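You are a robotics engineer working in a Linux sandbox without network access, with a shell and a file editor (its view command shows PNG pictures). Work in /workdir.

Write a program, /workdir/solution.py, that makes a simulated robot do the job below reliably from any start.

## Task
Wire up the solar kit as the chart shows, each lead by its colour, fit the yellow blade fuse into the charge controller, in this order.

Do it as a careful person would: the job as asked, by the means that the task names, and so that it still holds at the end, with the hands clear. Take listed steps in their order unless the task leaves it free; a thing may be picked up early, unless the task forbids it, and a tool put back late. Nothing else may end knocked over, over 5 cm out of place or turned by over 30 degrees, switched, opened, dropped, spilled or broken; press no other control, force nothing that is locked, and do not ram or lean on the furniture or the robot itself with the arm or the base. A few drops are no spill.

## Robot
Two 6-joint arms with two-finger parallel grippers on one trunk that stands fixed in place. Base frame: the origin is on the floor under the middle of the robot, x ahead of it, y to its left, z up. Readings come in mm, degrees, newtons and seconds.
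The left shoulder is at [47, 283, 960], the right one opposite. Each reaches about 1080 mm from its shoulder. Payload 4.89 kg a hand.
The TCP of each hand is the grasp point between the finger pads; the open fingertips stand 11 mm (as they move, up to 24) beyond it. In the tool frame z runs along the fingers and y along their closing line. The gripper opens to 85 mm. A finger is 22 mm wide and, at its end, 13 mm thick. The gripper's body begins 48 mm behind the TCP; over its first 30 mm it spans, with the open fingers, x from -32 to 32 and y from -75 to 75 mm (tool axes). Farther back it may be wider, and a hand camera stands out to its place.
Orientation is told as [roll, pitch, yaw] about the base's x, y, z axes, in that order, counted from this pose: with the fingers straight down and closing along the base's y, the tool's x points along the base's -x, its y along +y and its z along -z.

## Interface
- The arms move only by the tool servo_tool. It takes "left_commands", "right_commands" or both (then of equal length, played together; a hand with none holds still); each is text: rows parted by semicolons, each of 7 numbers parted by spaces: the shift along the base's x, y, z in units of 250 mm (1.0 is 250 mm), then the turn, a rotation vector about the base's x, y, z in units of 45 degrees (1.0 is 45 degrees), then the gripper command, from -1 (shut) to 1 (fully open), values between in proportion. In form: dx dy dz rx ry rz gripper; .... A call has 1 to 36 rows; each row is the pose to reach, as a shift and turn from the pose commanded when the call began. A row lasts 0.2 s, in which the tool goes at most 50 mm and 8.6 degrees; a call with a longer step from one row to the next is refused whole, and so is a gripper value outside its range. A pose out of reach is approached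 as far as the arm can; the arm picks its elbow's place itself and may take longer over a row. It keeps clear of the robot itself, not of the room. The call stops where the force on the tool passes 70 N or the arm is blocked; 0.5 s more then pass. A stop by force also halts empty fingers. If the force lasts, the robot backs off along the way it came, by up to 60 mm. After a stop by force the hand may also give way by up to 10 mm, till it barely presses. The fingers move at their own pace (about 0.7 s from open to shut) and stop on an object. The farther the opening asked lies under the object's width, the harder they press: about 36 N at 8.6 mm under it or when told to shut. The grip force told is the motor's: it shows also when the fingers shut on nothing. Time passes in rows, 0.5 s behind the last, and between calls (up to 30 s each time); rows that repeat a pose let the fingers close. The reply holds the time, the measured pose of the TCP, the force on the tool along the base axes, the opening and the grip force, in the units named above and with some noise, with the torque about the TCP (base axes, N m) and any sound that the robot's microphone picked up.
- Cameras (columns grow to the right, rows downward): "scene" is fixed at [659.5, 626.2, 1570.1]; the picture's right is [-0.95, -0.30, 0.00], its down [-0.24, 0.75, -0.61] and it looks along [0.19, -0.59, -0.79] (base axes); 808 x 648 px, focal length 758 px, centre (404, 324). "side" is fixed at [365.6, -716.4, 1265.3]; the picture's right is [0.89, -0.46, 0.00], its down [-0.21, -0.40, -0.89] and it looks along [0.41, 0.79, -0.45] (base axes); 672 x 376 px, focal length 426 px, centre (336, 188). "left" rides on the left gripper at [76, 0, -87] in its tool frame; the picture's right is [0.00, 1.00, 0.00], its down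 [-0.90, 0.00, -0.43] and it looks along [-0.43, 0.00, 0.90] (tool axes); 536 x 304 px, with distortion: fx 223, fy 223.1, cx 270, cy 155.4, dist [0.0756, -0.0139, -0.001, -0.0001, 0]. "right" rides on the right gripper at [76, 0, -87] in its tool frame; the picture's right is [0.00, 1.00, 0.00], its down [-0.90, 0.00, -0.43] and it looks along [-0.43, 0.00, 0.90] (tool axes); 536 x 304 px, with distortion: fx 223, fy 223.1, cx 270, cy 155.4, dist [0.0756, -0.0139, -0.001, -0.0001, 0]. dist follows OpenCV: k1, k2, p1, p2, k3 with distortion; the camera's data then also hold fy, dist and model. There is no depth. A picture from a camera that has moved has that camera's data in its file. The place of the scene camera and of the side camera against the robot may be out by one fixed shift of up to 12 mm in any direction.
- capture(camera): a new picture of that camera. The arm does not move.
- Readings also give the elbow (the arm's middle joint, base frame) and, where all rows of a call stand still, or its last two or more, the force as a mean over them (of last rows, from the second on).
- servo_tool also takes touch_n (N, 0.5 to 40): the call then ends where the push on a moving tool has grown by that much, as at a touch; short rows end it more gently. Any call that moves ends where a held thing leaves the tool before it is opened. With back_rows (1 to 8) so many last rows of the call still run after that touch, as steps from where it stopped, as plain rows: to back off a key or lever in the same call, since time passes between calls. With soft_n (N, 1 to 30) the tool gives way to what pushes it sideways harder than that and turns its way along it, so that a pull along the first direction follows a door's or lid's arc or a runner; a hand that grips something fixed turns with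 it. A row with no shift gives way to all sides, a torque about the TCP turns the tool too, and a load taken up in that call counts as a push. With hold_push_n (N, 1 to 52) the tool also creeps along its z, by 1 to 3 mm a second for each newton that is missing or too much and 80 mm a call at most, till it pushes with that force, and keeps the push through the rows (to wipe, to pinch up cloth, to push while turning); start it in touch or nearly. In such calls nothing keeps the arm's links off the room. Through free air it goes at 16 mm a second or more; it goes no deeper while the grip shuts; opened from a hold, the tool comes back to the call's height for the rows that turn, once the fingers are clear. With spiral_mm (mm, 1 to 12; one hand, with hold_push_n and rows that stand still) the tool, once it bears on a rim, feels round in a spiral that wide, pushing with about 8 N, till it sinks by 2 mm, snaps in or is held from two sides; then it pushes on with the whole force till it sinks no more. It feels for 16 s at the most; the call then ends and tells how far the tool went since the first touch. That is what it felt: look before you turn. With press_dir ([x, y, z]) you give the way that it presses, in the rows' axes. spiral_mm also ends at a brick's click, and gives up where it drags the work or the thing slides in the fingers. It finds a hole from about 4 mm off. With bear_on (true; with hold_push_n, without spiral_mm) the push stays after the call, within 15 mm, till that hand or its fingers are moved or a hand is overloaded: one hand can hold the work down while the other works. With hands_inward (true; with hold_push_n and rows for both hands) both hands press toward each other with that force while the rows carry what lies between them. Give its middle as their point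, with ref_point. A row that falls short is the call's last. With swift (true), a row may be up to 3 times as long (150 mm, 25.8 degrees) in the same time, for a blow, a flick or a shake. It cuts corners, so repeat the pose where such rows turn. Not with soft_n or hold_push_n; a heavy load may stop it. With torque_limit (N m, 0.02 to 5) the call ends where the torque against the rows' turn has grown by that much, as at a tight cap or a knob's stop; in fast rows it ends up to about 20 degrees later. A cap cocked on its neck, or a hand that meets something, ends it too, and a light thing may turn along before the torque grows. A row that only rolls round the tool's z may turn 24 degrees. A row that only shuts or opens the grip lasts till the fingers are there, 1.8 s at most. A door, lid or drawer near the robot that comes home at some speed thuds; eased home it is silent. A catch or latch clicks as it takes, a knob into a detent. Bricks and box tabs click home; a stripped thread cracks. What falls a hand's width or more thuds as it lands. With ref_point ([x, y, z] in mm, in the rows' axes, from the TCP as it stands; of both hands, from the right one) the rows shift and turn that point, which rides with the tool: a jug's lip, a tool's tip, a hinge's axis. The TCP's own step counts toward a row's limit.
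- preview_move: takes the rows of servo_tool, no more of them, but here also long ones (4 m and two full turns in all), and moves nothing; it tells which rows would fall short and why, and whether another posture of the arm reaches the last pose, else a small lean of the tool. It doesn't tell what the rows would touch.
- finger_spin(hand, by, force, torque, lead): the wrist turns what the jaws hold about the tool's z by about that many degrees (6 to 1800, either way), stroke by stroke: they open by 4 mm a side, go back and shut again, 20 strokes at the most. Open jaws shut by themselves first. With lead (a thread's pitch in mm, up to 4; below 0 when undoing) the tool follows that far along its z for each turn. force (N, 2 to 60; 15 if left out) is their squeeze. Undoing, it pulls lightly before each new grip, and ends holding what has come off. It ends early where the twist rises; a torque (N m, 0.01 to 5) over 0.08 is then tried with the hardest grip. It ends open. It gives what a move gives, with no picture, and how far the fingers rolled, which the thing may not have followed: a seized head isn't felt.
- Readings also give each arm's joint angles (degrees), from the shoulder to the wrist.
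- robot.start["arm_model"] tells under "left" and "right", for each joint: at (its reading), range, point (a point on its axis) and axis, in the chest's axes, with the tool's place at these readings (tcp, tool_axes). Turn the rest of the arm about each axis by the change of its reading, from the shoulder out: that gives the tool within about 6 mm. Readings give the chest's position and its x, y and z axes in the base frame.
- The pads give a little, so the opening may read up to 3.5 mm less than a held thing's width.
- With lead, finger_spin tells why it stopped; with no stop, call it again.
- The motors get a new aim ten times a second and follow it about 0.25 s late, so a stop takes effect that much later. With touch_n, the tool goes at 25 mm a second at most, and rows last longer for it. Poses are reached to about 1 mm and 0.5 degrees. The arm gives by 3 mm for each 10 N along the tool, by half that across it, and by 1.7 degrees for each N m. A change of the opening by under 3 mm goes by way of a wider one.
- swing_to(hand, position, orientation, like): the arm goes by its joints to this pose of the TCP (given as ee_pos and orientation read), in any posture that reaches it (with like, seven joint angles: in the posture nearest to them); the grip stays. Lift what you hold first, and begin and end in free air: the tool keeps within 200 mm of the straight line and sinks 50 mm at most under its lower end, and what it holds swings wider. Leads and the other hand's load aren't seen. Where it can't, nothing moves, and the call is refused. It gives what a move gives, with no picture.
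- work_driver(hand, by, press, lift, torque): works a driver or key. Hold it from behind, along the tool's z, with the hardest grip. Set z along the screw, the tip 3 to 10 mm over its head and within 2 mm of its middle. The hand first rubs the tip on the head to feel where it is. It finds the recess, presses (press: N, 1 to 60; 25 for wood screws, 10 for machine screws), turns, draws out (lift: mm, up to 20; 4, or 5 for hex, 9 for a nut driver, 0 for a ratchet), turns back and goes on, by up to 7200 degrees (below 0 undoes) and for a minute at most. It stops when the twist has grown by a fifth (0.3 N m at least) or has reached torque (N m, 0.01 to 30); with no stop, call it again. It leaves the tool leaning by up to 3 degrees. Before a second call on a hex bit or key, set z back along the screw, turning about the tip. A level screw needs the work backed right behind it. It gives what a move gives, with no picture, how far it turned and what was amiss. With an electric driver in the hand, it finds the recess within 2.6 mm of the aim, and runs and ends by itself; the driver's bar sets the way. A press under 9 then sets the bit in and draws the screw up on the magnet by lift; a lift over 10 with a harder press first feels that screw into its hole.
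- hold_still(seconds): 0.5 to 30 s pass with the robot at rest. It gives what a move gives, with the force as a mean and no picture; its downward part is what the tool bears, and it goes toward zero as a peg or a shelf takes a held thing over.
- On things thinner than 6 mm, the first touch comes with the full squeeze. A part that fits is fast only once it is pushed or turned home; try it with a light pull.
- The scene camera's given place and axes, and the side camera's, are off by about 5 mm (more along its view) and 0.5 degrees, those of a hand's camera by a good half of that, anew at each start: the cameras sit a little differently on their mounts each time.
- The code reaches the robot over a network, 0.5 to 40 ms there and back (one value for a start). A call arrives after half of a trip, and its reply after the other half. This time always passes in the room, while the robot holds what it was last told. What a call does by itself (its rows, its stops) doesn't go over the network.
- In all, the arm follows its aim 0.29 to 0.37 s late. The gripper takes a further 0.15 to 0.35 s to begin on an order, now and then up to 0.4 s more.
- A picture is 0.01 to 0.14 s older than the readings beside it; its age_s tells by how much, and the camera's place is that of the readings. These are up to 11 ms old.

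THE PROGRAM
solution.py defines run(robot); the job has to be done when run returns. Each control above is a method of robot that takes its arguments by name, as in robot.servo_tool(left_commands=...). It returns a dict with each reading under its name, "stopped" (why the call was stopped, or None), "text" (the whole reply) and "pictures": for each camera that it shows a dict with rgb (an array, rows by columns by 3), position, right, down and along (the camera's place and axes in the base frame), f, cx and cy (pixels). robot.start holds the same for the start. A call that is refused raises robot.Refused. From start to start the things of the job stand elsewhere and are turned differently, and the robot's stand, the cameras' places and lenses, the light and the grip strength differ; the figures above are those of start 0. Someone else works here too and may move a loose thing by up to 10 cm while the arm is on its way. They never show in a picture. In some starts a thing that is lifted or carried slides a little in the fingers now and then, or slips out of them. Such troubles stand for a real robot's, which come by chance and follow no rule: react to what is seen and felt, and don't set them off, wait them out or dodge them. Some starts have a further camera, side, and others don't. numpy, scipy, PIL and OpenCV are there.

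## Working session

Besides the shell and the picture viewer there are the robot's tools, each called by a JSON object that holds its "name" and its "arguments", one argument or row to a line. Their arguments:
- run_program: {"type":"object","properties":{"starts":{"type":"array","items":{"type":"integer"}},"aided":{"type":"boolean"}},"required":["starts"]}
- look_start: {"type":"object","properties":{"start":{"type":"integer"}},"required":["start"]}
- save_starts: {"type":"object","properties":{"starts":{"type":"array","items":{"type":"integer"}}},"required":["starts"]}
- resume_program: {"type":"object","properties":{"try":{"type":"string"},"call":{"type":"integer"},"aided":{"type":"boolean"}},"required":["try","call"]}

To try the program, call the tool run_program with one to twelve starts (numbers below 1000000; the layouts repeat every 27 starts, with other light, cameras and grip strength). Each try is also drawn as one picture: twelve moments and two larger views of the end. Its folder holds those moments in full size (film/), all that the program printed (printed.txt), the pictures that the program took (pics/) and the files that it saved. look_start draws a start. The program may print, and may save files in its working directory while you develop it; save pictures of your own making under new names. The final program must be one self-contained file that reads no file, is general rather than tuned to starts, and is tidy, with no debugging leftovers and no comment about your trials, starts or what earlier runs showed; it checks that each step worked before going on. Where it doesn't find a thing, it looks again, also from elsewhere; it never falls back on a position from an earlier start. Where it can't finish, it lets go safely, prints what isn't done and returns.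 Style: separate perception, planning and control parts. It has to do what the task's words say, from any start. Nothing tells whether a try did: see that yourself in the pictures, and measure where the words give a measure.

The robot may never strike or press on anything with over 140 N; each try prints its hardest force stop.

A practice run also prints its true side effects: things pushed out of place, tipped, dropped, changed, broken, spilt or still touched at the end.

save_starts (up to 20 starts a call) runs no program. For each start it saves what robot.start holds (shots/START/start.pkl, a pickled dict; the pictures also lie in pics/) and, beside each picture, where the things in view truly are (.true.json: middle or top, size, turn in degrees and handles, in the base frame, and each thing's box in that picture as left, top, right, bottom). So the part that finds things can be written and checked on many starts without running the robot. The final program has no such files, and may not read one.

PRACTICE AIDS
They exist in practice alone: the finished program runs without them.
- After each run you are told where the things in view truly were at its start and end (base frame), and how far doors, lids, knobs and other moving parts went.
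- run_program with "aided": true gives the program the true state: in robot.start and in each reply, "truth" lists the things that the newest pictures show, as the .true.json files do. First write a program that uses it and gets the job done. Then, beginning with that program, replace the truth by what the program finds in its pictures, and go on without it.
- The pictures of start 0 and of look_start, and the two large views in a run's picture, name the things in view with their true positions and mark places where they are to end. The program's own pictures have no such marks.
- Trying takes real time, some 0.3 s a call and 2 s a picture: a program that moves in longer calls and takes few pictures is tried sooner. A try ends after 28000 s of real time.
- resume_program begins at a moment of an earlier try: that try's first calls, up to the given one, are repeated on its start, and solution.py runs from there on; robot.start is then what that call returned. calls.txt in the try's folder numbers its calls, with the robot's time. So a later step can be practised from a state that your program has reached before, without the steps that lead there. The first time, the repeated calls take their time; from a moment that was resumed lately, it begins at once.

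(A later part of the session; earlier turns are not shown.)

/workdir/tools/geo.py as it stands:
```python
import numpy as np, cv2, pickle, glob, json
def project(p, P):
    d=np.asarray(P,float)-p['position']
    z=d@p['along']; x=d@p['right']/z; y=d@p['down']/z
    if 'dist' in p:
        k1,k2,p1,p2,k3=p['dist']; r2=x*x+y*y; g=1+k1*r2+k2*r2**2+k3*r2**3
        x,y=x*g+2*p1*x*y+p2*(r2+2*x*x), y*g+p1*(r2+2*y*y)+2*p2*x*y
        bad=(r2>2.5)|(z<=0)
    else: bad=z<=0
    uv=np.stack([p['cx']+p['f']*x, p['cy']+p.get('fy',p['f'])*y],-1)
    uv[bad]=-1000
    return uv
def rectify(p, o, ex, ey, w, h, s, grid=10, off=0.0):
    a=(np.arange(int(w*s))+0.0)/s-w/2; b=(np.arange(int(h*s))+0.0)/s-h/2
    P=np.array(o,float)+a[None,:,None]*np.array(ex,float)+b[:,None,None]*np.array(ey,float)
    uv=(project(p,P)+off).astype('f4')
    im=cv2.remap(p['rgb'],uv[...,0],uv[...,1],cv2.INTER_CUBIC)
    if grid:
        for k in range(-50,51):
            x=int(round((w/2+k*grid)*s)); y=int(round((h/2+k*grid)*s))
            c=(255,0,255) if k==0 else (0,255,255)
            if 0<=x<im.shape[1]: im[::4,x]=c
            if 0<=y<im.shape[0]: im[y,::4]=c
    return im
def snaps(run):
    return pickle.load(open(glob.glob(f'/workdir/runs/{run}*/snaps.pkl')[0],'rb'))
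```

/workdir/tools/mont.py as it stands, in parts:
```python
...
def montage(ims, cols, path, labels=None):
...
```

View /workdir/tmp/a.png

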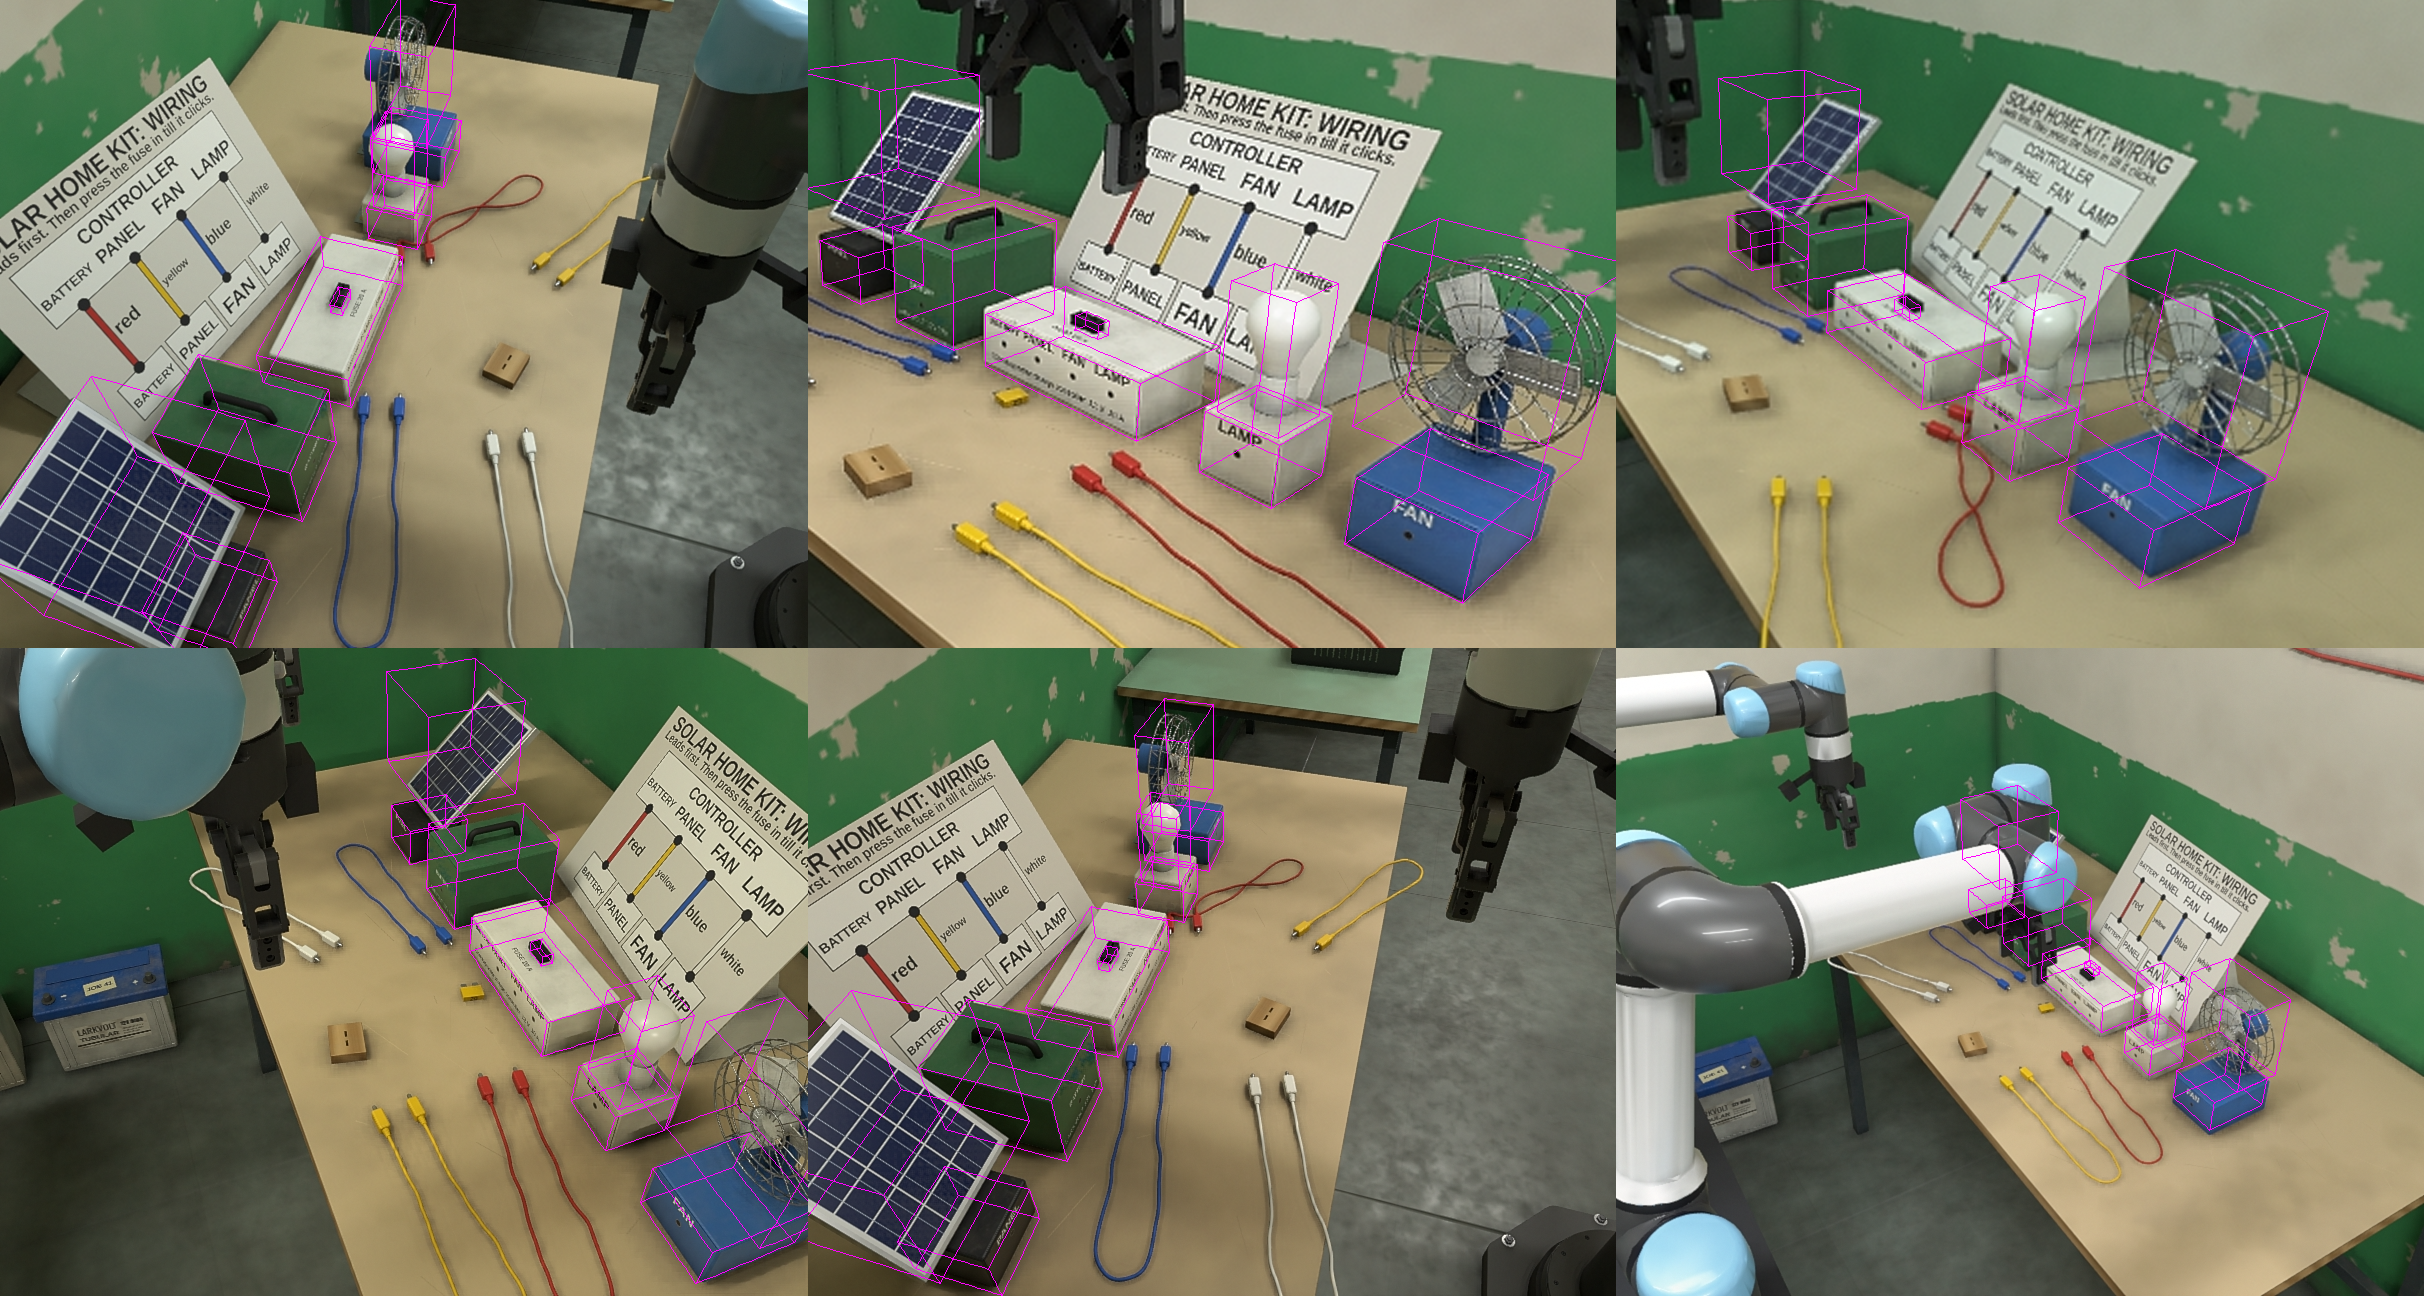

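```bash
cd /workdir; mkdir -p src
cat > src/00_head.py <<'EOF'
"""Wire the solar kit as its chart shows, then fit the blade fuse.

Units are mm, degrees, newtons and seconds. Positions are in the robot's base frame.
The file has five parts: geometry, perception, planning, control and the job itself.
"""
import itertools
import math
from dataclasses import dataclass, field

import cv2
import numpy as np
from scipy import ndimage
from scipy.optimize import least_squares, minimize
from scipy.spatial.transform import Rotation

EOF
cat > src/10_geometry.py <<'EOF'

# ======================================================================================
# Geometry
# ======================================================================================

HANDS = ("left", "right")
UP = np.array([0.0, 0.0, 1.0])
FINGERS_DOWN = np.diag([-1.0, 1.0, -1.0])


class Setback(Exception):
    """A step did not work out; the caller may look again and retry."""


def vec(*values):
    return np.array(values, float)


def unit(v):
    return v / np.maximum(np.linalg.norm(v, axis=-1, keepdims=True), 1e-9)


def wrap(angle):
    return (angle + 180.0) % 360.0 - 180.0


def heading_vector(heading):
    return vec(math.cos(math.radians(heading)), math.sin(math.radians(heading)), 0.0)


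def heading_of(v):
    return math.degrees(math.atan2(v[1], v[0]))


def turn(axis, angle):
    return Rotation.from_euler(axis, angle, degrees=True).as_matrix()


def from_rotvec(rotvec):
    return Rotation.from_rotvec(rotvec, degrees=True).as_matrix()


def to_rotvec(matrix):
    return Rotation.from_matrix(matrix).as_rotvec(degrees=True)


def tool_axes(heading, tilt=0.0, roll=0.0):
    """Fingers lean toward the heading by tilt and to its left by roll; the camera rides behind."""
    return turn("z", heading) @ turn("x", roll) @ turn("y", -tilt) @ FINGERS_DOWN


@dataclass
class Pose:
    """A frame: its origin, and its axes as the columns of a matrix."""
    p: np.ndarray
    R: np.ndarray

    def __matmul__(self, other):
        return Pose(self.p + self.R @ other.p, self.R @ other.R)

    def inverse(self):
        return Pose(-self.R.T @ self.p, self.R.T)

    def to_world(self, points):
        return np.asarray(points, float) @ self.R.T + self.p

    def to_local(self, points):
        return (np.asarray(points, float) - self.p) @ self.R

    def shifted(self, offset):
        return Pose(self.p + offset, self.R)

    @property
    def heading(self):
        return heading_of(self.R[:, 0])


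def level_pose(point, heading):
    return Pose(np.asarray(point, float), turn("z", heading))


def box_corners(low, high):
    return np.array(list(itertools.product(*zip(low, high))), float)


def fingertip_reach(opening):
    """How far the fingertips stand beyond the TCP; the four-bar fingers advance as they shut."""
    return math.sqrt(57.5 ** 2 - (opening / 2 - 5.7) ** 2) - 33.2

EOF
cat > exp/motion.py <<'EOF'
def lean_and_spin(R):
    """Split a tool orientation into a lean from the vertical (rotation vector) and a spin about it."""
    axis = np.cross(-UP, R[:, 2])
    lean = unit(axis) * math.degrees(math.acos(np.clip(-R[2, 2], -1, 1)))
    return lean, heading_of((from_rotvec(-lean) @ R @ FINGERS_DOWN)[:, 0])

def blend(a, b, n):
    (l0, s0), (l1, s1) = lean_and_spin(a.R), lean_and_spin(b.R)
    out=[]
    for k in range(1,n+1):
        t=(1-math.cos(math.pi*k/n))/2
        out.append(Pose(a.p+(b.p-a.p)*t, from_rotvec(l0+(l1-l0)*t) @ tool_axes(s0+wrap(s1-s0)*t)))
    return out

import pickle, time
class Bot:
    def __init__(s, robot):
        s.r=robot; s.last=robot.start; s.log=[]
        s.cmd={h:s.pose(h) for h in HANDS}; s.grip={h:1.0 for h in HANDS}
    def pose(s,h): return Pose(vec(*s.last[h+'_ee_pos']), turn('xyz',s.last[h+'_orientation'])@FINGERS_DOWN)
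    def move(s, hold=2, **goals):
        n=2
        for h,g in goals.items():
            n=max(n,math.ceil(1.6*np.linalg.norm(g.p-s.cmd[h].p)/48),math.ceil(1.7*np.linalg.norm(to_rotvec(g.R@s.cmd[h].R.T))/8.4))
        args={}
        for h,g in goals.items():
            P=blend(s.cmd[h],g,n); P+=[P[-1]]*hold
            args[h+'_commands']=';'.join(' '.join('%.5f'%v for v in np.r_[(q.p-s.cmd[h].p)/250,to_rotvec(q.R@s.cmd[h].R.T)/45,s.grip[h]]) for q in P)
            s.cmd[h]=g
        s.last=s.r.servo_tool(**args)
        if s.last['stopped']: print('STOP',s.last['stopped'])
        for h,g in goals.items(): print(h,s.last['clock'],(s.pose(h).p-g.p).round(1))
    def snap(s, cam, name=''):
        r = s.r.capture(camera=cam)
        pic = dict(r['pictures'][cam]); pic['name']=name; pic['cam']=cam; pic['truth']=r.get('truth')
        pic['state']={k:v for k,v in s.last.items() if k not in ('pictures','text','arm_model','truth')}
        s.log.append(pic)
def aim(target, dist, yaw, tilt, roll=0):
    R=tool_axes(yaw,tilt,roll)
    cam=np.array(target,float)-R@unit(vec(-0.28,0,0.96))*dist
    return Pose(cam-R@np.array([76,0,-87.]),R)
def run(robot):
    t0=time.time()
    b=Bot(robot)
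    y0=[t for t in robot.start['truth'] if t['name']=='charge controller'][0]['centre'][1]
    b.move(left=aim([880,220,760],420,0,25),right=aim([880,-220,760],420,0,25)); b.snap('left','over'); b.snap('right','over')
    b.move(left=aim([700,y0+220,740],300,0,-8),right=aim([700,y0-220,740],300,0,-8)); b.snap('left','table'); b.snap('right','table')
    b.move(left=aim([880,y0+300,776],200,0,35),right=aim([880,y0-300,776],200,0,35)); b.snap('left','dev'); b.snap('right','dev')
    h,o=('left','right') if y0>=0 else ('right','left')
    sg=1 if h=='left' else -1
    b.move(**{h:aim([880,y0,776],190,0,38),o:aim([700,y0-sg*450,740],350,0,0)}); b.snap(h,'ctl')
    b.move(**{h:aim([930,y0,800],220,0,45)}); b.snap(h,'chart')
    b.move(**{h:aim([790,y0,740],280,0,3)}); b.snap(h,'mid')
    pickle.dump(b.log,open('snaps.pkl','wb'))
    print('real',t0,time.time())
EOF
cat src/00_head.py src/10_geometry.py exp/motion.py > solution.py
```

```text
(no output)
```

{"name": "run_program", "arguments": {
  "starts": [0,2,7,8,12,16,19,20,21,25],
  "aided": true
}}

```text
start 0: the program ran to its end; ended at 15 s after 15 calls; force stops 0; side effects: none; picture: runs/005_start0/film.png
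truly, at the start (base frame, mm): yellow kit lead middle [594.0, -279.0, 741.0]; yellow barrel plug middle [652.0, -128.0, 747.0], turned -18.0 degrees; yellow barrel plug middle [690.0, -149.0, 747.0], turned -15.0 degrees; red kit lead middle [806.0, -228.0, 743.0]; red barrel plug middle [851.0, -117.0, 747.0], turned 110.0 degrees; red barrel plug middle [892.0, -100.0, 747.0], turned -145.0 degrees; white kit lead middle [610.0, 312.0, 743.0]; white barrel plug middle [647.0, 154.0, 747.0], turned 137.0 degrees; white barrel plug middle [688.0, 170.0, 747.0], turned 136.0 degrees; blue kit lead middle [794.0, 314.0, 743.0]; blue barrel plug middle [813.0, 152.0, 747.0], turned 121.0 degrees; blue barrel plug middle [855.0, 163.0, 747.0], turned 101.0 degrees; yellow blade fuse middle [948.0, -106.0, 744.0], turned -126.0 degrees; charge controller middle [941.0, 50.0, 779.0], turned -90.0 degrees; fuse rest middle [699.0, 49.0, 748.0], turned -103.0 degrees
truly, at the end (base frame, mm): yellow kit lead middle [594.0, -279.0, 741.0]; yellow barrel plug middle [652.0, -128.0, 747.0], turned -18.0 degrees; yellow barrel plug middle [690.0, -149.0, 747.0], turned -15.0 degrees; red kit lead middle [806.0, -228.0, 743.0]; red barrel plug middle [851.0, -117.0, 747.0], turned 110.0 degrees; red barrel plug middle [892.0, -100.0, 747.0], turned -145.0 degrees; white kit lead middle [610.0, 312.0, 743.0]; white barrel plug middle [647.0, 154.0, 747.0], turned 137.0 degrees; white barrel plug middle [688.0, 170.0, 747.0], turned 136.0 degrees; blue kit lead middle [794.0, 314.0, 743.0]; blue barrel plug middle [813.0, 152.0, 747.0], turned 121.0 degrees; blue barrel plug middle [855.0, 163.0, 747.0], turned 101.0 degrees; yellow blade fuse middle [948.0, -106.0, 744.0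], turned -126.0 degrees; charge controller middle [941.0, 50.0, 779.0], turned -90.0 degrees; fuse rest middle [699.0, 49.0, 748.0], turned -103.0 degrees; wiring chart middle [1149.0, 89.0, 873.0], turned -103.0 degrees
left 2.5 [-0.8  0.7 -1.6]
right 2.5 [ 2.   0.1 -1.7]
left 4.9 [0.  0.  1.2]
right 4.9 [ 0.  -0.3 -1.1]
left 7.8 [-0.9 -0.9  0.2]
right 7.8 [ 0.7 -0.8 -1. ]
left 11.0 [ 0.5 -0.7 -0.3]
right 11.0 [ 0.5  0.6 -0.9]
left 12.4 [ 1.3 -1.8 -0.7]
left 15.2 [-1.  -0.1 -1.1]
real 1797839982.8571966 1797840007.5708776

start 2: the program ran to its end; ended at 16 s after 15 calls; force stops 0; side effects: none; picture: runs/005_start2/film.png
truly, at the start (base frame, mm): yellow kit lead middle [591.0, -332.0, 741.0]; yellow barrel plug middle [656.0, -184.0, 747.0], turned -32.0 degrees; yellow barrel plug middle [694.0, -207.0, 747.0], turned -21.0 degrees; red kit lead middle [811.0, -211.0, 743.0]; red barrel plug middle [821.0, -61.0, 747.0], turned 122.0 degrees; red barrel plug middle [864.0, -54.0, 747.0], turned 80.0 degrees; white kit lead middle [703.0, 212.0, 743.0]; white barrel plug middle [637.0, 64.0, 747.0], turned 81.0 degrees; white barrel plug middle [679.0, 52.0, 747.0], turned 68.0 degrees; blue kit lead middle [819.0, 170.0, 743.0]; blue barrel plug middle [819.0, 8.0, 747.0], turned 115.0 degrees; blue barrel plug middle [863.0, 14.0, 747.0], turned 95.0 degrees; yellow blade fuse middle [827.0, -235.0, 748.0], turned 85.0 degrees; charge controller middle [941.0, -50.0, 779.0], turned -90.0 degrees; fuse rest middle [699.0, -56.0, 748.0], turned -119.0 degrees
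truly, at the end (base frame, mm): yellow kit lead middle [591.0, -332.0, 741.0]; yellow barrel plug middle [656.0, -184.0, 747.0], turned -32.0 degrees; yellow barrel plug middle [694.0, -207.0, 747.0], turned -21.0 degrees; red kit lead middle [811.0, -211.0, 743.0]; red barrel plug middle [821.0, -61.0, 747.0], turned 122.0 degrees; red barrel plug middle [864.0, -54.0, 747.0], turned 80.0 degrees; white kit lead middle [703.0, 212.0, 743.0]; white barrel plug middle [637.0, 64.0, 747.0], turned 81.0 degrees; white barrel plug middle [679.0, 52.0, 747.0], turned 68.0 degrees; blue kit lead middle [819.0, 170.0, 743.0]; blue barrel plug middle [819.0, 8.0, 747.0], turned 115.0 degrees; blue barrel plug middle [863.0, 14.0, 747.0], turned 95.0 degrees; yellow blade fuse middle [827.0, -235.0, 748.0], turned 85.0 degrees; charge controller middle [941.0, -50.0, 779.0], turned -90.0 degrees; fuse rest middle [699.0, -56.0, 748.0], turned -119.0 degrees; wiring chart middle [1204.0, -26.0, 873.0], turned -90.0 degrees
left 2.8 [ 0.  -0.4  0. ]
right 2.8 [-0.6 -0.2 -1. ]
left 5.3 [ 0.8 -0.1  0.7]
right 5.3 [0.  0.4 0.5]
left 8.2 [-1.1  0.   0.8]
right 8.2 [ 0.   0.4 -1.2]
right 11.6 [ 1.   1.4 -0. ]
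left 11.6 [ 0.3 -0.4 -1.3]
right 13.1 [ 1.  -0.2 -0.1]
right 16.0 [0.7 1.3 1.4]
real 1797839986.0631146 1797840012.626128

start 7: the program ran to its end; ended at 16 s after 15 calls; force stops 0; side effects: none; picture: runs/005_start7/film.png
truly, at the start (base frame, mm): yellow kit lead middle [565.0, -379.0, 734.0]; yellow barrel plug middle [612.0, -225.0, 747.0], turned -50.0 degrees; yellow barrel plug middle [651.0, -244.0, 747.0], turned -18.0 degrees; red kit lead middle [706.0, -401.0, 743.0]; red barrel plug middle [771.0, -252.0, 747.0], turned 86.0 degrees; red barrel plug middle [809.0, -275.0, 747.0], turned 35.0 degrees; white kit lead middle [616.0, 192.0, 743.0]; white barrel plug middle [629.0, 30.0, 747.0], turned 110.0 degrees; white barrel plug middle [672.0, 40.0, 747.0], turned 97.0 degrees; blue kit lead middle [775.0, 237.0, 743.0]; blue barrel plug middle [761.0, 75.0, 747.0], turned 110.0 degrees; blue barrel plug middle [805.0, 77.0, 747.0], turned 89.0 degrees; yellow blade fuse middle [713.0, -68.0, 744.0], turned 85.0 degrees; charge controller middle [941.0, -100.0, 779.0], turned -90.0 degrees
truly, at the end (base frame, mm): yellow kit lead middle [565.0, -379.0, 734.0]; yellow barrel plug middle [612.0, -225.0, 747.0], turned -50.0 degrees; yellow barrel plug middle [651.0, -244.0, 747.0], turned -18.0 degrees; red kit lead middle [706.0, -401.0, 743.0]; red barrel plug middle [771.0, -252.0, 747.0], turned 86.0 degrees; red barrel plug middle [809.0, -275.0, 747.0], turned 35.0 degrees; white kit lead middle [616.0, 192.0, 743.0]; white barrel plug middle [629.0, 30.0, 747.0], turned 110.0 degrees; white barrel plug middle [672.0, 40.0, 747.0], turned 97.0 degrees; blue kit lead middle [775.0, 237.0, 743.0];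 blue barrel plug middle [761.0, 75.0, 747.0], turned 110.0 degrees; blue barrel plug middle [805.0, 77.0, 747.0], turned 89.0 degrees; yellow blade fuse middle [713.0, -68.0, 744.0], turned 85.0 degrees; charge controller middle [941.0, -100.0, 779.0], turned -90.0 degrees; fuse rest middle [813.0, -93.0, 748.0], turned -105.0 degrees; wiring chart middle [1186.0, -190.0, 873.0], turned -91.0 degrees
left 2.6 [ 0.7  0.4 -0.3]
right 2.6 [ 0.3 -0.1  0.1]
left 5.2 [-0.1 -0.2  0.1]
right 5.2 [0.  0.8 0.3]
left 8.2 [0.2 0.4 0. ]
right 8.2 [-0.1  0.3  0.9]
right 11.6 [ 0.7  0.8 -0. ]
left 11.6 [ 0.1  0.5 -0.9]
right 13.1 [ 0.6 -0.3 -0.2]
right 16.0 [0.4 0.2 0.3]
real 1797840009.9291964 1797840034.7660787

start 8: the program ran to its end; ended at 15 s after 15 calls; force stops 0; side effects: none; picture: runs/005_start8/film.png
truly, at the start (base frame, mm): yellow kit lead middle [727.0, -318.0, 743.0]; yellow barrel plug middle [666.0, -168.0, 747.0], turned 105.0 degrees; yellow barrel plug middle [708.0, -157.0, 747.0], turned 90.0 degrees; red kit lead middle [870.0, -214.0, 776.0]; red barrel plug middle [804.0, -87.0, 747.0], turned 176.0 degrees; red barrel plug middle [841.0, -64.0, 747.0], turned 125.0 degrees; white kit lead middle [573.0, 298.0, 737.0]; white barrel plug middle [623.0, 144.0, 747.0], turned -137.0 degrees; white barrel plug middle [662.0, 163.0, 747.0], turned -164.0 degrees; blue kit lead middle [700.0, 259.0, 743.0]; blue barrel plug middle [768.0, 112.0, 747.0], turned 139.0 degrees; blue barrel plug middle [805.0, 136.0, 747.0], turned 119.0 degrees; yellow blade fuse middle [625.0, 25.0, 744.0], turned 70.0 degrees; charge controller middle [941.0, 0.0, 779.0], turned -90.0 degrees; fuse rest middle [720.0, 6.0, 748.0], turned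 -109.0 degrees
truly, at the end (base frame, mm): yellow kit lead middle [727.0, -318.0, 743.0]; yellow barrel plug middle [666.0, -168.0, 747.0], turned 105.0 degrees; yellow barrel plug middle [708.0, -157.0, 747.0], turned 90.0 degrees; red kit lead middle [870.0, -214.0, 776.0]; red barrel plug middle [804.0, -87.0, 747.0], turned 176.0 degrees; red barrel plug middle [841.0, -64.0, 747.0], turned 125.0 degrees; white kit lead middle [573.0, 298.0, 737.0]; white barrel plug middle [623.0, 144.0, 747.0], turned -137.0 degrees; white barrel plug middle [662.0, 163.0, 747.0], turned -164.0 degrees; blue kit lead middle [700.0, 259.0, 743.0]; blue barrel plug middle [768.0, 112.0, 747.0], turned 139.0 degrees; blue barrel plug middle [805.0, 136.0, 747.0], turned 119.0 degrees; yellow blade fuse middle [625.0, 25.0, 744.0], turned 70.0 degrees; charge controller middle [941.0, 0.0, 779.0], turned -90.0 degrees; fuse rest middle [720.0, 6.0, 748.0], turned -109.0 degrees; wiring chart middle [1140.0, -85.0, 873.0], turned -104.0 degrees
left 2.5 [-0.3  1.5 -1.3]
right 2.5 [ 3.7 -0.6 -1.2]
left 4.9 [-0.2  1.5 -0.2]
right 4.9 [-0.9  1.2  0.9]
left 7.8 [-0.1  0.6 -1.3]
right 7.8 [-0.4 -1.2 -0.2]
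left 11.0 [ 0.2 -1.1  1. ]
right 11.0 [0.3 0.1 0.4]
left 12.4 [ 0.2 -0.2  0.5]
left 15.3 [ 0.2 -0.1  0.7]
real 1797840014.3860013 1797840037.4055252

start 12: the program ran to its end; ended at 16 s after 15 calls; force stops 0; side effects: none; picture: runs/005_start12/film.png
truly, at the start (base frame, mm): yellow kit lead middle [579.0, -283.0, 740.0]; yellow barrel plug middle [617.0, -125.0, 747.0], turned -38.0 degrees; yellow barrel plug middle [658.0, -142.0, 747.0], turned -13.0 degrees; red kit lead middle [799.0, -261.0, 743.0]; red barrel plug middle [864.0, -133.0, 747.0], turned 94.0 degrees; red barrel plug middle [907.0, -140.0, 747.0], turned -12.0 degrees; white kit lead middle [706.0, 352.0, 743.0]; white barrel plug middle [651.0, 200.0, 747.0], turned 85.0 degrees; white barrel plug middle [694.0, 191.0, 747.0], turned 72.0 degrees; blue kit lead middle [825.0, 252.0, 743.0]; blue barrel plug middle [804.0, 91.0, 747.0], turned 107.0 degrees; blue barrel plug middle [848.0, 91.0, 747.0], turned 87.0 degrees; yellow blade fuse middle [794.0, -83.0, 744.0], turned -12.0 degrees; charge controller middle [941.0, 0.0, 779.0], turned -90.0 degrees
truly, at the end (base frame, mm): yellow kit lead middle [579.0, -283.0, 740.0]; yellow barrel plug middle [617.0, -125.0, 747.0], turned -38.0 degrees; yellow barrel plug middle [658.0, -142.0, 747.0], turned -13.0 degrees; red kit lead middle [799.0, -261.0, 743.0]; red barrel plug middle [864.0, -133.0, 747.0], turned 94.0 degrees; red barrel plug middle [907.0, -140.0, 747.0], turned -12.0 degrees; white kit lead middle [706.0, 352.0, 743.0]; white barrel plug middle [651.0, 200.0, 747.0], turned 85.0 degrees; white barrel plug middle [694.0, 191.0, 747.0], turned 72.0 degrees; blue kit lead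 middle [825.0, 252.0, 743.0]; blue barrel plug middle [804.0, 91.0, 747.0], turned 107.0 degrees; blue barrel plug middle [848.0, 91.0, 747.0], turned 87.0 degrees; yellow blade fuse middle [794.0, -83.0, 744.0], turned -12.0 degrees; charge controller middle [941.0, 0.0, 779.0], turned -90.0 degrees; fuse rest middle [780.0, 13.0, 748.0], turned -73.0 degrees; wiring chart middle [1175.0, -47.0, 873.0], turned -99.0 degrees
left 2.8 [-1.  -3.3 -1.3]
right 2.8 [-0.5 -1.6  1.1]
left 5.3 [-0.6  1.3  1.4]
right 5.3 [ 0.9 -1.5  1. ]
left 8.2 [ 0.3  0.1 -0.8]
right 8.2 [ 1.9  1.9 -0.4]
left 11.5 [-0.9  0.1 -0.8]
right 11.5 [-1.2  1.8 -0.1]
left 13.0 [-1.   0.6  0.4]
left 15.9 [0.8 0.5 1.7]
real 1797840038.579981 1797840061.6711044

start 16: the program ran to its end; ended at 16 s after 15 calls; force stops 0; side effects: none; picture: runs/005_start16/film.png
truly, at the start (base frame, mm): yellow kit lead middle [614.0, -147.0, 743.0]; yellow barrel plug middle [620.0, 15.0, 747.0], turned 81.0 degrees; yellow barrel plug middle [663.0, 7.0, 747.0], turned 66.0 degrees; red kit lead middle [769.0, -266.0, 743.0]; red barrel plug middle [722.0, -111.0, 747.0], turned 127.0 degrees; red barrel plug middle [766.0, -104.0, 747.0], turned 76.0 degrees; white kit lead middle [713.0, 139.0, 743.0]; white barrel plug middle [715.0, -23.0, 747.0], turned 104.0 degrees; white barrel plug middle [758.0, -17.0, 747.0], turned 95.0 degrees; blue kit lead middle [778.0, 108.0, 744.0]; blue barrel plug middle [820.0, -44.0, 747.0], turned 126.0 degrees; blue barrel plug middle [861.0, -27.0, 747.0], turned 168.0 degrees; yellow blade fuse middle [899.0, -149.0, 744.0], turned -74.0 degrees; charge controller middle [941.0, 0.0, 779.0], turned -90.0 degrees
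truly, at the end (base frame, mm): yellow kit lead middle [614.0, -147.0, 743.0]; yellow barrel plug middle [620.0, 15.0, 747.0], turned 81.0 degrees; yellow barrel plug middle [663.0, 7.0, 747.0], turned 66.0 degrees; red kit lead middle [769.0, -266.0, 743.0]; red barrel plug middle [722.0, -111.0, 747.0], turned 127.0 degrees; red barrel plug middle [766.0, -104.0, 747.0], turned 76.0 degrees; white kit lead middle [713.0, 139.0, 743.0]; white barrel plug middle [715.0, -23.0, 747.0], turned 104.0 degrees; white barrel plug middle [758.0, -17.0, 747.0], turned 95.0 degrees; blue kit lead middle [778.0, 108.0, 744.0]; blue barrel plug middle [820.0, -44.0, 747.0], turned 126.0 degrees; blue barrel plug middle [861.0, -27.0, 747.0], turned 168.0 degrees; yellow blade fuse middle [899.0, -149.0, 744.0], turned -74.0 degrees; charge controller middle [941.0, 0.0, 779.0], turned -90.0 degrees; fuse rest middle [836.0, 57.0, 748.0], turned -76.0 degrees; wiring chart middle [1154.0, -62.0, 873.0], turned -98.0 degrees
left 2.7 [ 0.  -0.3  0.8]
right 2.7 [ 0.1 -0.3  0.1]
left 5.2 [ 0.3  0.  -0.4]
right 5.2 [ 0.5  0.2 -0.2]
left 8.1 [-0.3  0.7 -0.9]
right 8.1 [ 0.5 -0.7  0.5]
left 11.4 [-1.2 -1.8 -0. ]
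right 11.4 [ 0.5 -0.7  0.2]
left 12.9 [-1.2 -0.4 -0.2]
left 15.8 [ 0.3  0.1 -0.3]
real 1797839984.8129184 1797840010.1266253

start 19: the program ran to its end; ended at 16 s after 15 calls; force stops 0; side effects: none; picture: runs/005_start19/film.png
truly, at the start (base frame, mm): yellow kit lead middle [625.0, -74.0, 743.0]; yellow barrel plug middle [652.0, 86.0, 747.0], turned 74.0 degrees; yellow barrel plug middle [694.0, 73.0, 747.0], turned 58.0 degrees; red kit lead middle [835.0, -21.0, 743.0]; red barrel plug middle [808.0, 119.0, 747.0], turned 146.0 degrees; red barrel plug middle [845.0, 142.0, 747.0], turned 100.0 degrees; white kit lead middle [676.0, 497.0, 744.0]; white barrel plug middle [635.0, 341.0, 747.0], turned 146.0 degrees; white barrel plug middle [678.0, 335.0, 747.0], turned 124.0 degrees; blue kit lead middle [750.0, 530.0, 743.0]; blue barrel plug middle [814.0, 379.0, 747.0], turned 121.0 degrees; blue barrel plug middle [850.0, 406.0, 747.0], turned 102.0 degrees; yellow blade fuse middle [864.0, 315.0, 744.0], turned -175.0 degrees; charge controller middle [941.0, 200.0, 779.0], turned -90.0 degrees; fuse rest middle [706.0, 186.0, 748.0], turned -95.0 degrees
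truly, at the end (base frame, mm): yellow kit lead middle [625.0, -74.0, 743.0]; yellow barrel plug middle [652.0, 86.0, 747.0], turned 74.0 degrees; yellow barrel plug middle [694.0, 73.0, 747.0], turned 58.0 degrees; red kit lead middle [835.0, -21.0, 743.0]; red barrel plug middle [808.0, 119.0, 747.0], turned 146.0 degrees; red barrel plug middle [845.0, 142.0, 747.0], turned 100.0 degrees; white kit lead middle [676.0, 497.0, 744.0]; white barrel plug middle [635.0, 341.0, 747.0], turned 146.0 degrees; white barrel plug middle [678.0, 335.0, 747.0], turned 124.0 degrees; blue kit lead middle [750.0, 530.0, 743.0]; blue barrel plug middle [814.0, 379.0, 747.0], turned 121.0 degrees; blue barrel plug middle [850.0, 406.0, 747.0], turned 102.0 degrees; yellow blade fuse middle [864.0, 315.0, 744.0], turned -175.0 degrees; charge controller middle [941.0, 200.0, 779.0], turned -90.0 degrees; fuse rest middle [706.0, 186.0, 748.0], turned -95.0 degrees; wiring chart middle [1199.0, 96.0, 873.0], turned -92.0 degrees
left 2.9 [-0.7  0.9  0.8]
right 2.9 [0.7 0.2 0.2]
left 5.7 [-0.7  0.5  0.1]
right 5.7 [-0.2  0.4  0.2]
left 8.6 [-0.6  0.2  0.6]
right 8.6 [-0.1 -0.7  0.3]
left 11.8 [-0.7  0.5 -0.4]
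right 11.8 [1.  0.6 0.1]
left 13.3 [0.1 0.7 0.7]
left 16.2 [-0.4  0.9 -0.3]
real 1797840015.6120906 1797840039.7455997

start 20: the program ran to its end; ended at 15 s after 15 calls; force stops 0; side effects: none; picture: runs/005_start20/film.png
truly, at the start (base frame, mm): yellow kit lead middle [709.0, -357.0, 743.0]; yellow barrel plug middle [707.0, -195.0, 747.0], turned 86.0 degrees; yellow barrel plug middle [750.0, -200.0, 747.0], turned 68.0 degrees; red kit lead middle [728.0, -221.0, 744.0]; red barrel plug middle [773.0, -68.0, 747.0], turned 58.0 degrees; red barrel plug middle [814.0, -85.0, 747.0], turned 71.0 degrees; white kit lead middle [575.0, 254.0, 738.0]; white barrel plug middle [622.0, 100.0, 747.0], turned -139.0 degrees; white barrel plug middle [662.0, 118.0, 747.0], turned -166.0 degrees; blue kit lead middle [786.0, 252.0, 743.0]; blue barrel plug middle [723.0, 103.0, 747.0], turned 91.0 degrees; blue barrel plug middle [765.0, 92.0, 747.0], turned 71.0 degrees; yellow blade fuse middle [843.0, 55.0, 744.0], turned -100.0 degrees; charge controller middle [941.0, 0.0, 779.0], turned -90.0 degrees; fuse rest middle [707.0, -19.0, 748.0], turned -89.0 degrees
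truly, at the end (base frame, mm): yellow kit lead middle [709.0, -357.0, 743.0]; yellow barrel plug middle [707.0, -195.0, 747.0], turned 86.0 degrees; yellow barrel plug middle [750.0, -200.0, 747.0], turned 68.0 degrees; red kit lead middle [728.0, -221.0, 744.0]; red barrel plug middle [773.0, -68.0, 747.0], turned 58.0 degrees; red barrel plug middle [814.0, -85.0, 747.0], turned 71.0 degrees; white kit lead middle [575.0, 254.0, 738.0]; white barrel plug middle [622.0, 100.0, 747.0], turned -139.0 degrees; white barrel plug middle [662.0, 118.0, 747.0], turned -166.0 degrees; blue kit lead middle [786.0, 252.0, 743.0]; blue barrel plug middle [723.0, 103.0, 747.0], turned 91.0 degrees; blue barrel plug middle [765.0, 92.0, 747.0], turned 71.0 degrees; yellow blade fuse middle [843.0, 55.0, 744.0], turned -100.0 degrees; charge controller middle [941.0, 0.0, 779.0], turned -90.0 degrees; fuse rest middle [707.0, -19.0, 748.0], turned -89.0 degrees; wiring chart middle [1139.0, -75.0, 873.0], turned -99.0 degrees
left 2.5 [-1.4  0.6  1.1]
right 2.5 [ 0.  -0.1 -0.7]
left 5.0 [-0.6  0.8  0. ]
right 5.0 [ 0.4 -0.1 -0.6]
left 7.8 [-0.2  1.   0.9]
right 7.8 [0.9 0.7 0.2]
left 11.0 [-0.6  0.2  0.8]
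right 11.0 [-0.5 -0.6  0.3]
left 12.4 [-0.5  0.4  1. ]
left 15.2 [0.4 1.5 0.3]
real 1797840038.127887 1797840061.0730503

start 21: the program ran to its end; ended at 16 s after 15 calls; force stops 0; side effects: none; picture: runs/005_start21/film.png
truly, at the start (base frame, mm): yellow kit lead middle [715.0, -414.0, 743.0]; yellow barrel plug middle [634.0, -274.0, 747.0], turned 114.0 degrees; yellow barrel plug middle [674.0, -257.0, 747.0], turned 153.0 degrees; red kit lead middle [722.0, -247.0, 747.0]; red barrel plug middle [803.0, -109.0, 747.0], turned 45.0 degrees; red barrel plug middle [838.0, -137.0, 747.0], turned 60.0 degrees; white kit lead middle [668.0, 227.0, 743.0]; white barrel plug middle [657.0, 65.0, 747.0], turned 101.0 degrees; white barrel plug middle [701.0, 68.0, 747.0], turned 88.0 degrees; blue kit lead middle [828.0, 211.0, 743.0]; blue barrel plug middle [818.0, 69.0, 747.0], turned 59.0 degrees; blue barrel plug middle [858.0, 50.0, 747.0], turned 69.0 degrees; yellow blade fuse middle [806.0, -50.0, 744.0], turned 134.0 degrees; charge controller middle [941.0, -100.0, 779.0], turned -90.0 degrees; fuse rest middle [700.0, -98.0, 748.0], turned -80.0 degrees
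truly, at the end (base frame, mm): yellow kit lead middle [715.0, -414.0, 743.0]; yellow barrel plug middle [634.0, -274.0, 747.0], turned 114.0 degrees; yellow barrel plug middle [674.0, -257.0, 747.0], turned 153.0 degrees; red kit lead middle [722.0, -247.0, 747.0]; red barrel plug middle [803.0, -109.0, 747.0], turned 45.0 degrees; red barrel plug middle [838.0, -137.0, 747.0], turned 60.0 degrees; white kit lead middle [668.0, 227.0, 743.0]; white barrel plug middle [657.0, 65.0, 747.0], turned 101.0 degrees; white barrel plug middle [701.0, 68.0, 747.0], turned 88.0 degrees; blue kit lead middle [828.0, 211.0, 743.0]; blue barrel plug middle [818.0, 69.0, 747.0], turned 59.0 degrees; blue barrel plug middle [858.0, 50.0, 747.0], turned 69.0 degrees; yellow blade fuse middle [806.0, -50.0, 744.0], turned 134.0 degrees; charge controller middle [941.0, -100.0, 779.0], turned -90.0 degrees; fuse rest middle [700.0, -98.0, 748.0], turned -80.0 degrees; wiring chart middle [1150.0, -111.0, 873.0], turned -104.0 degrees
left 2.4 [-0.3  1.   0. ]
right 2.4 [-0.2  0.3 -0.1]
left 4.9 [ 1.1 -0.3  0.4]
right 4.9 [0.4 0.9 0.2]
left 7.9 [-1.3 -0.4  0.6]
right 7.9 [-0.8 -0.6  0.4]
right 11.2 [-0.4 -0.3  0.9]
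left 11.2 [ 0.3 -0.1  0.1]
right 12.7 [0.3 0.8 0.9]
right 15.6 [ 0.   0.7 -0.3]
real 1797840011.750706 1797840034.6377792

start 25: the program ran to its end; ended at 16 s after 15 calls; force stops 0; side effects: none; picture: runs/005_start25/film.png
truly, at the start (base frame, mm): yellow kit lead middle [746.0, -290.0, 744.0]; yellow barrel plug middle [635.0, -172.0, 747.0], turned -36.0 degrees; yellow barrel plug middle [672.0, -146.0, 747.0], turned -58.0 degrees; red kit lead middle [731.0, -233.0, 744.0]; red barrel plug middle [755.0, -73.0, 747.0], turned 33.0 degrees; red barrel plug middle [798.0, -84.0, 747.0], turned 22.0 degrees; white kit lead middle [696.0, 135.0, 743.0]; white barrel plug middle [643.0, -18.0, 747.0], turned 83.0 degrees; white barrel plug middle [687.0, -27.0, 747.0], turned 76.0 degrees; blue kit lead middle [798.0, 228.0, 743.0]; blue barrel plug middle [824.0, 80.0, 747.0], turned 84.0 degrees; blue barrel plug middle [868.0, 79.0, 747.0], turned 92.0 degrees; yellow blade fuse middle [719.0, 89.0, 747.0], turned -5.0 degrees; charge controller middle [941.0, 0.0, 779.0], turned -90.0 degrees; fuse rest middle [766.0, 10.0, 748.0], turned -75.0 degrees
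truly, at the end (base frame, mm): yellow kit lead middle [746.0, -290.0, 744.0]; yellow barrel plug middle [635.0, -172.0, 747.0], turned -36.0 degrees; yellow barrel plug middle [672.0, -146.0, 747.0], turned -58.0 degrees; red kit lead middle [731.0, -233.0, 744.0]; red barrel plug middle [755.0, -73.0, 747.0], turned 33.0 degrees; red barrel plug middle [798.0, -84.0, 747.0], turned 22.0 degrees; white kit lead middle [696.0, 135.0, 743.0]; white barrel plug middle [643.0, -18.0, 747.0], turned 83.0 degrees; white barrel plug middle [687.0, -27.0, 747.0], turned 76.0 degrees; blue kit lead middle [798.0, 228.0, 743.0]; blue barrel plug middle [824.0, 80.0, 747.0], turned 84.0 degrees; blue barrel plug middle [868.0, 79.0, 747.0], turned 92.0 degrees; yellow blade fuse middle [719.0, 89.0, 747.0], turned -5.0 degrees; charge controller middle [941.0, 0.0, 779.0], turned -90.0 degrees; fuse rest middle [766.0, 10.0, 748.0], turned -75.0 degrees; wiring chart middle [1188.0, -97.0, 873.0], turned -86.0 degrees
left 2.4 [-0.4 -0.2 -0.2]
right 2.4 [-0.4  0.3 -0.4]
left 4.9 [-0.1 -0.5  0.1]
right 4.9 [-0.1  0.2  0. ]
left 7.9 [-0.7  0.8  0.3]
right 7.9 [ 0.   0.7 -0.2]
left 11.2 [ 0.6 -0.2  0.1]
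right 11.2 [-0.1  0.6 -0.6]
left 12.7 [ 0.3  0.5 -0.2]
left 15.6 [-0.4  0.2 -0.3]
real 1797839989.2001593 1797840013.8643641
```

```bash
cd /workdir; grep -h real runs/*/printed.txt | tail -10; ls runs; cat $(ls -d runs/* | tail -1)/printed.txt
```

```text
real 1797839982.8571966 1797840007.5708776
real 1797840038.579981 1797840061.6711044
real 1797839984.8129184 1797840010.1266253
real 1797840015.6120906 1797840039.7455997
real 1797839986.0631146 1797840012.626128
real 1797840038.127887 1797840061.0730503
real 1797840011.750706 1797840034.6377792
real 1797839989.2001593 1797840013.8643641
real 1797840009.9291964 1797840034.7660787
real 1797840014.3860013 1797840037.4055252
003_start1
004_start1
005_start0
005_start12
005_start16
005_start19
005_start2
005_start20
005_start21
005_start25
005_start7
005_start8
left 2.5 [-0.3  1.5 -1.3]
right 2.5 [ 3.7 -0.6 -1.2]
left 4.9 [-0.2  1.5 -0.2]
right 4.9 [-0.9  1.2  0.9]
left 7.8 [-0.1  0.6 -1.3]
right 7.8 [-0.4 -1.2 -0.2]
left 11.0 [ 0.2 -1.1  1. ]
right 11.0 [0.3 0.1 0.4]
left 12.4 [ 0.2 -0.2  0.5]
left 15.3 [ 0.2 -0.1  0.7]
real 1797840014.3860013 1797840037.4055252
```

```bash
cd /workdir
python3 - <<'EOF'
import sys; sys.path.insert(0,'tools')
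from geo import *; from mont import montage
ims=[];lab=[]
for s in (0,16):
    L=pickle.load(open(f'runs/005_start{s}/snaps.pkl','rb'))
    for p in L:
        if p['name']!='chart' or s==0: ims.append(p['rgb']); lab.append(f"{s} {p['cam']} {p['name']}")
montage(ims[:16],4,'tmp/a.png',lab)
EOF
```

```text
(no output)
```

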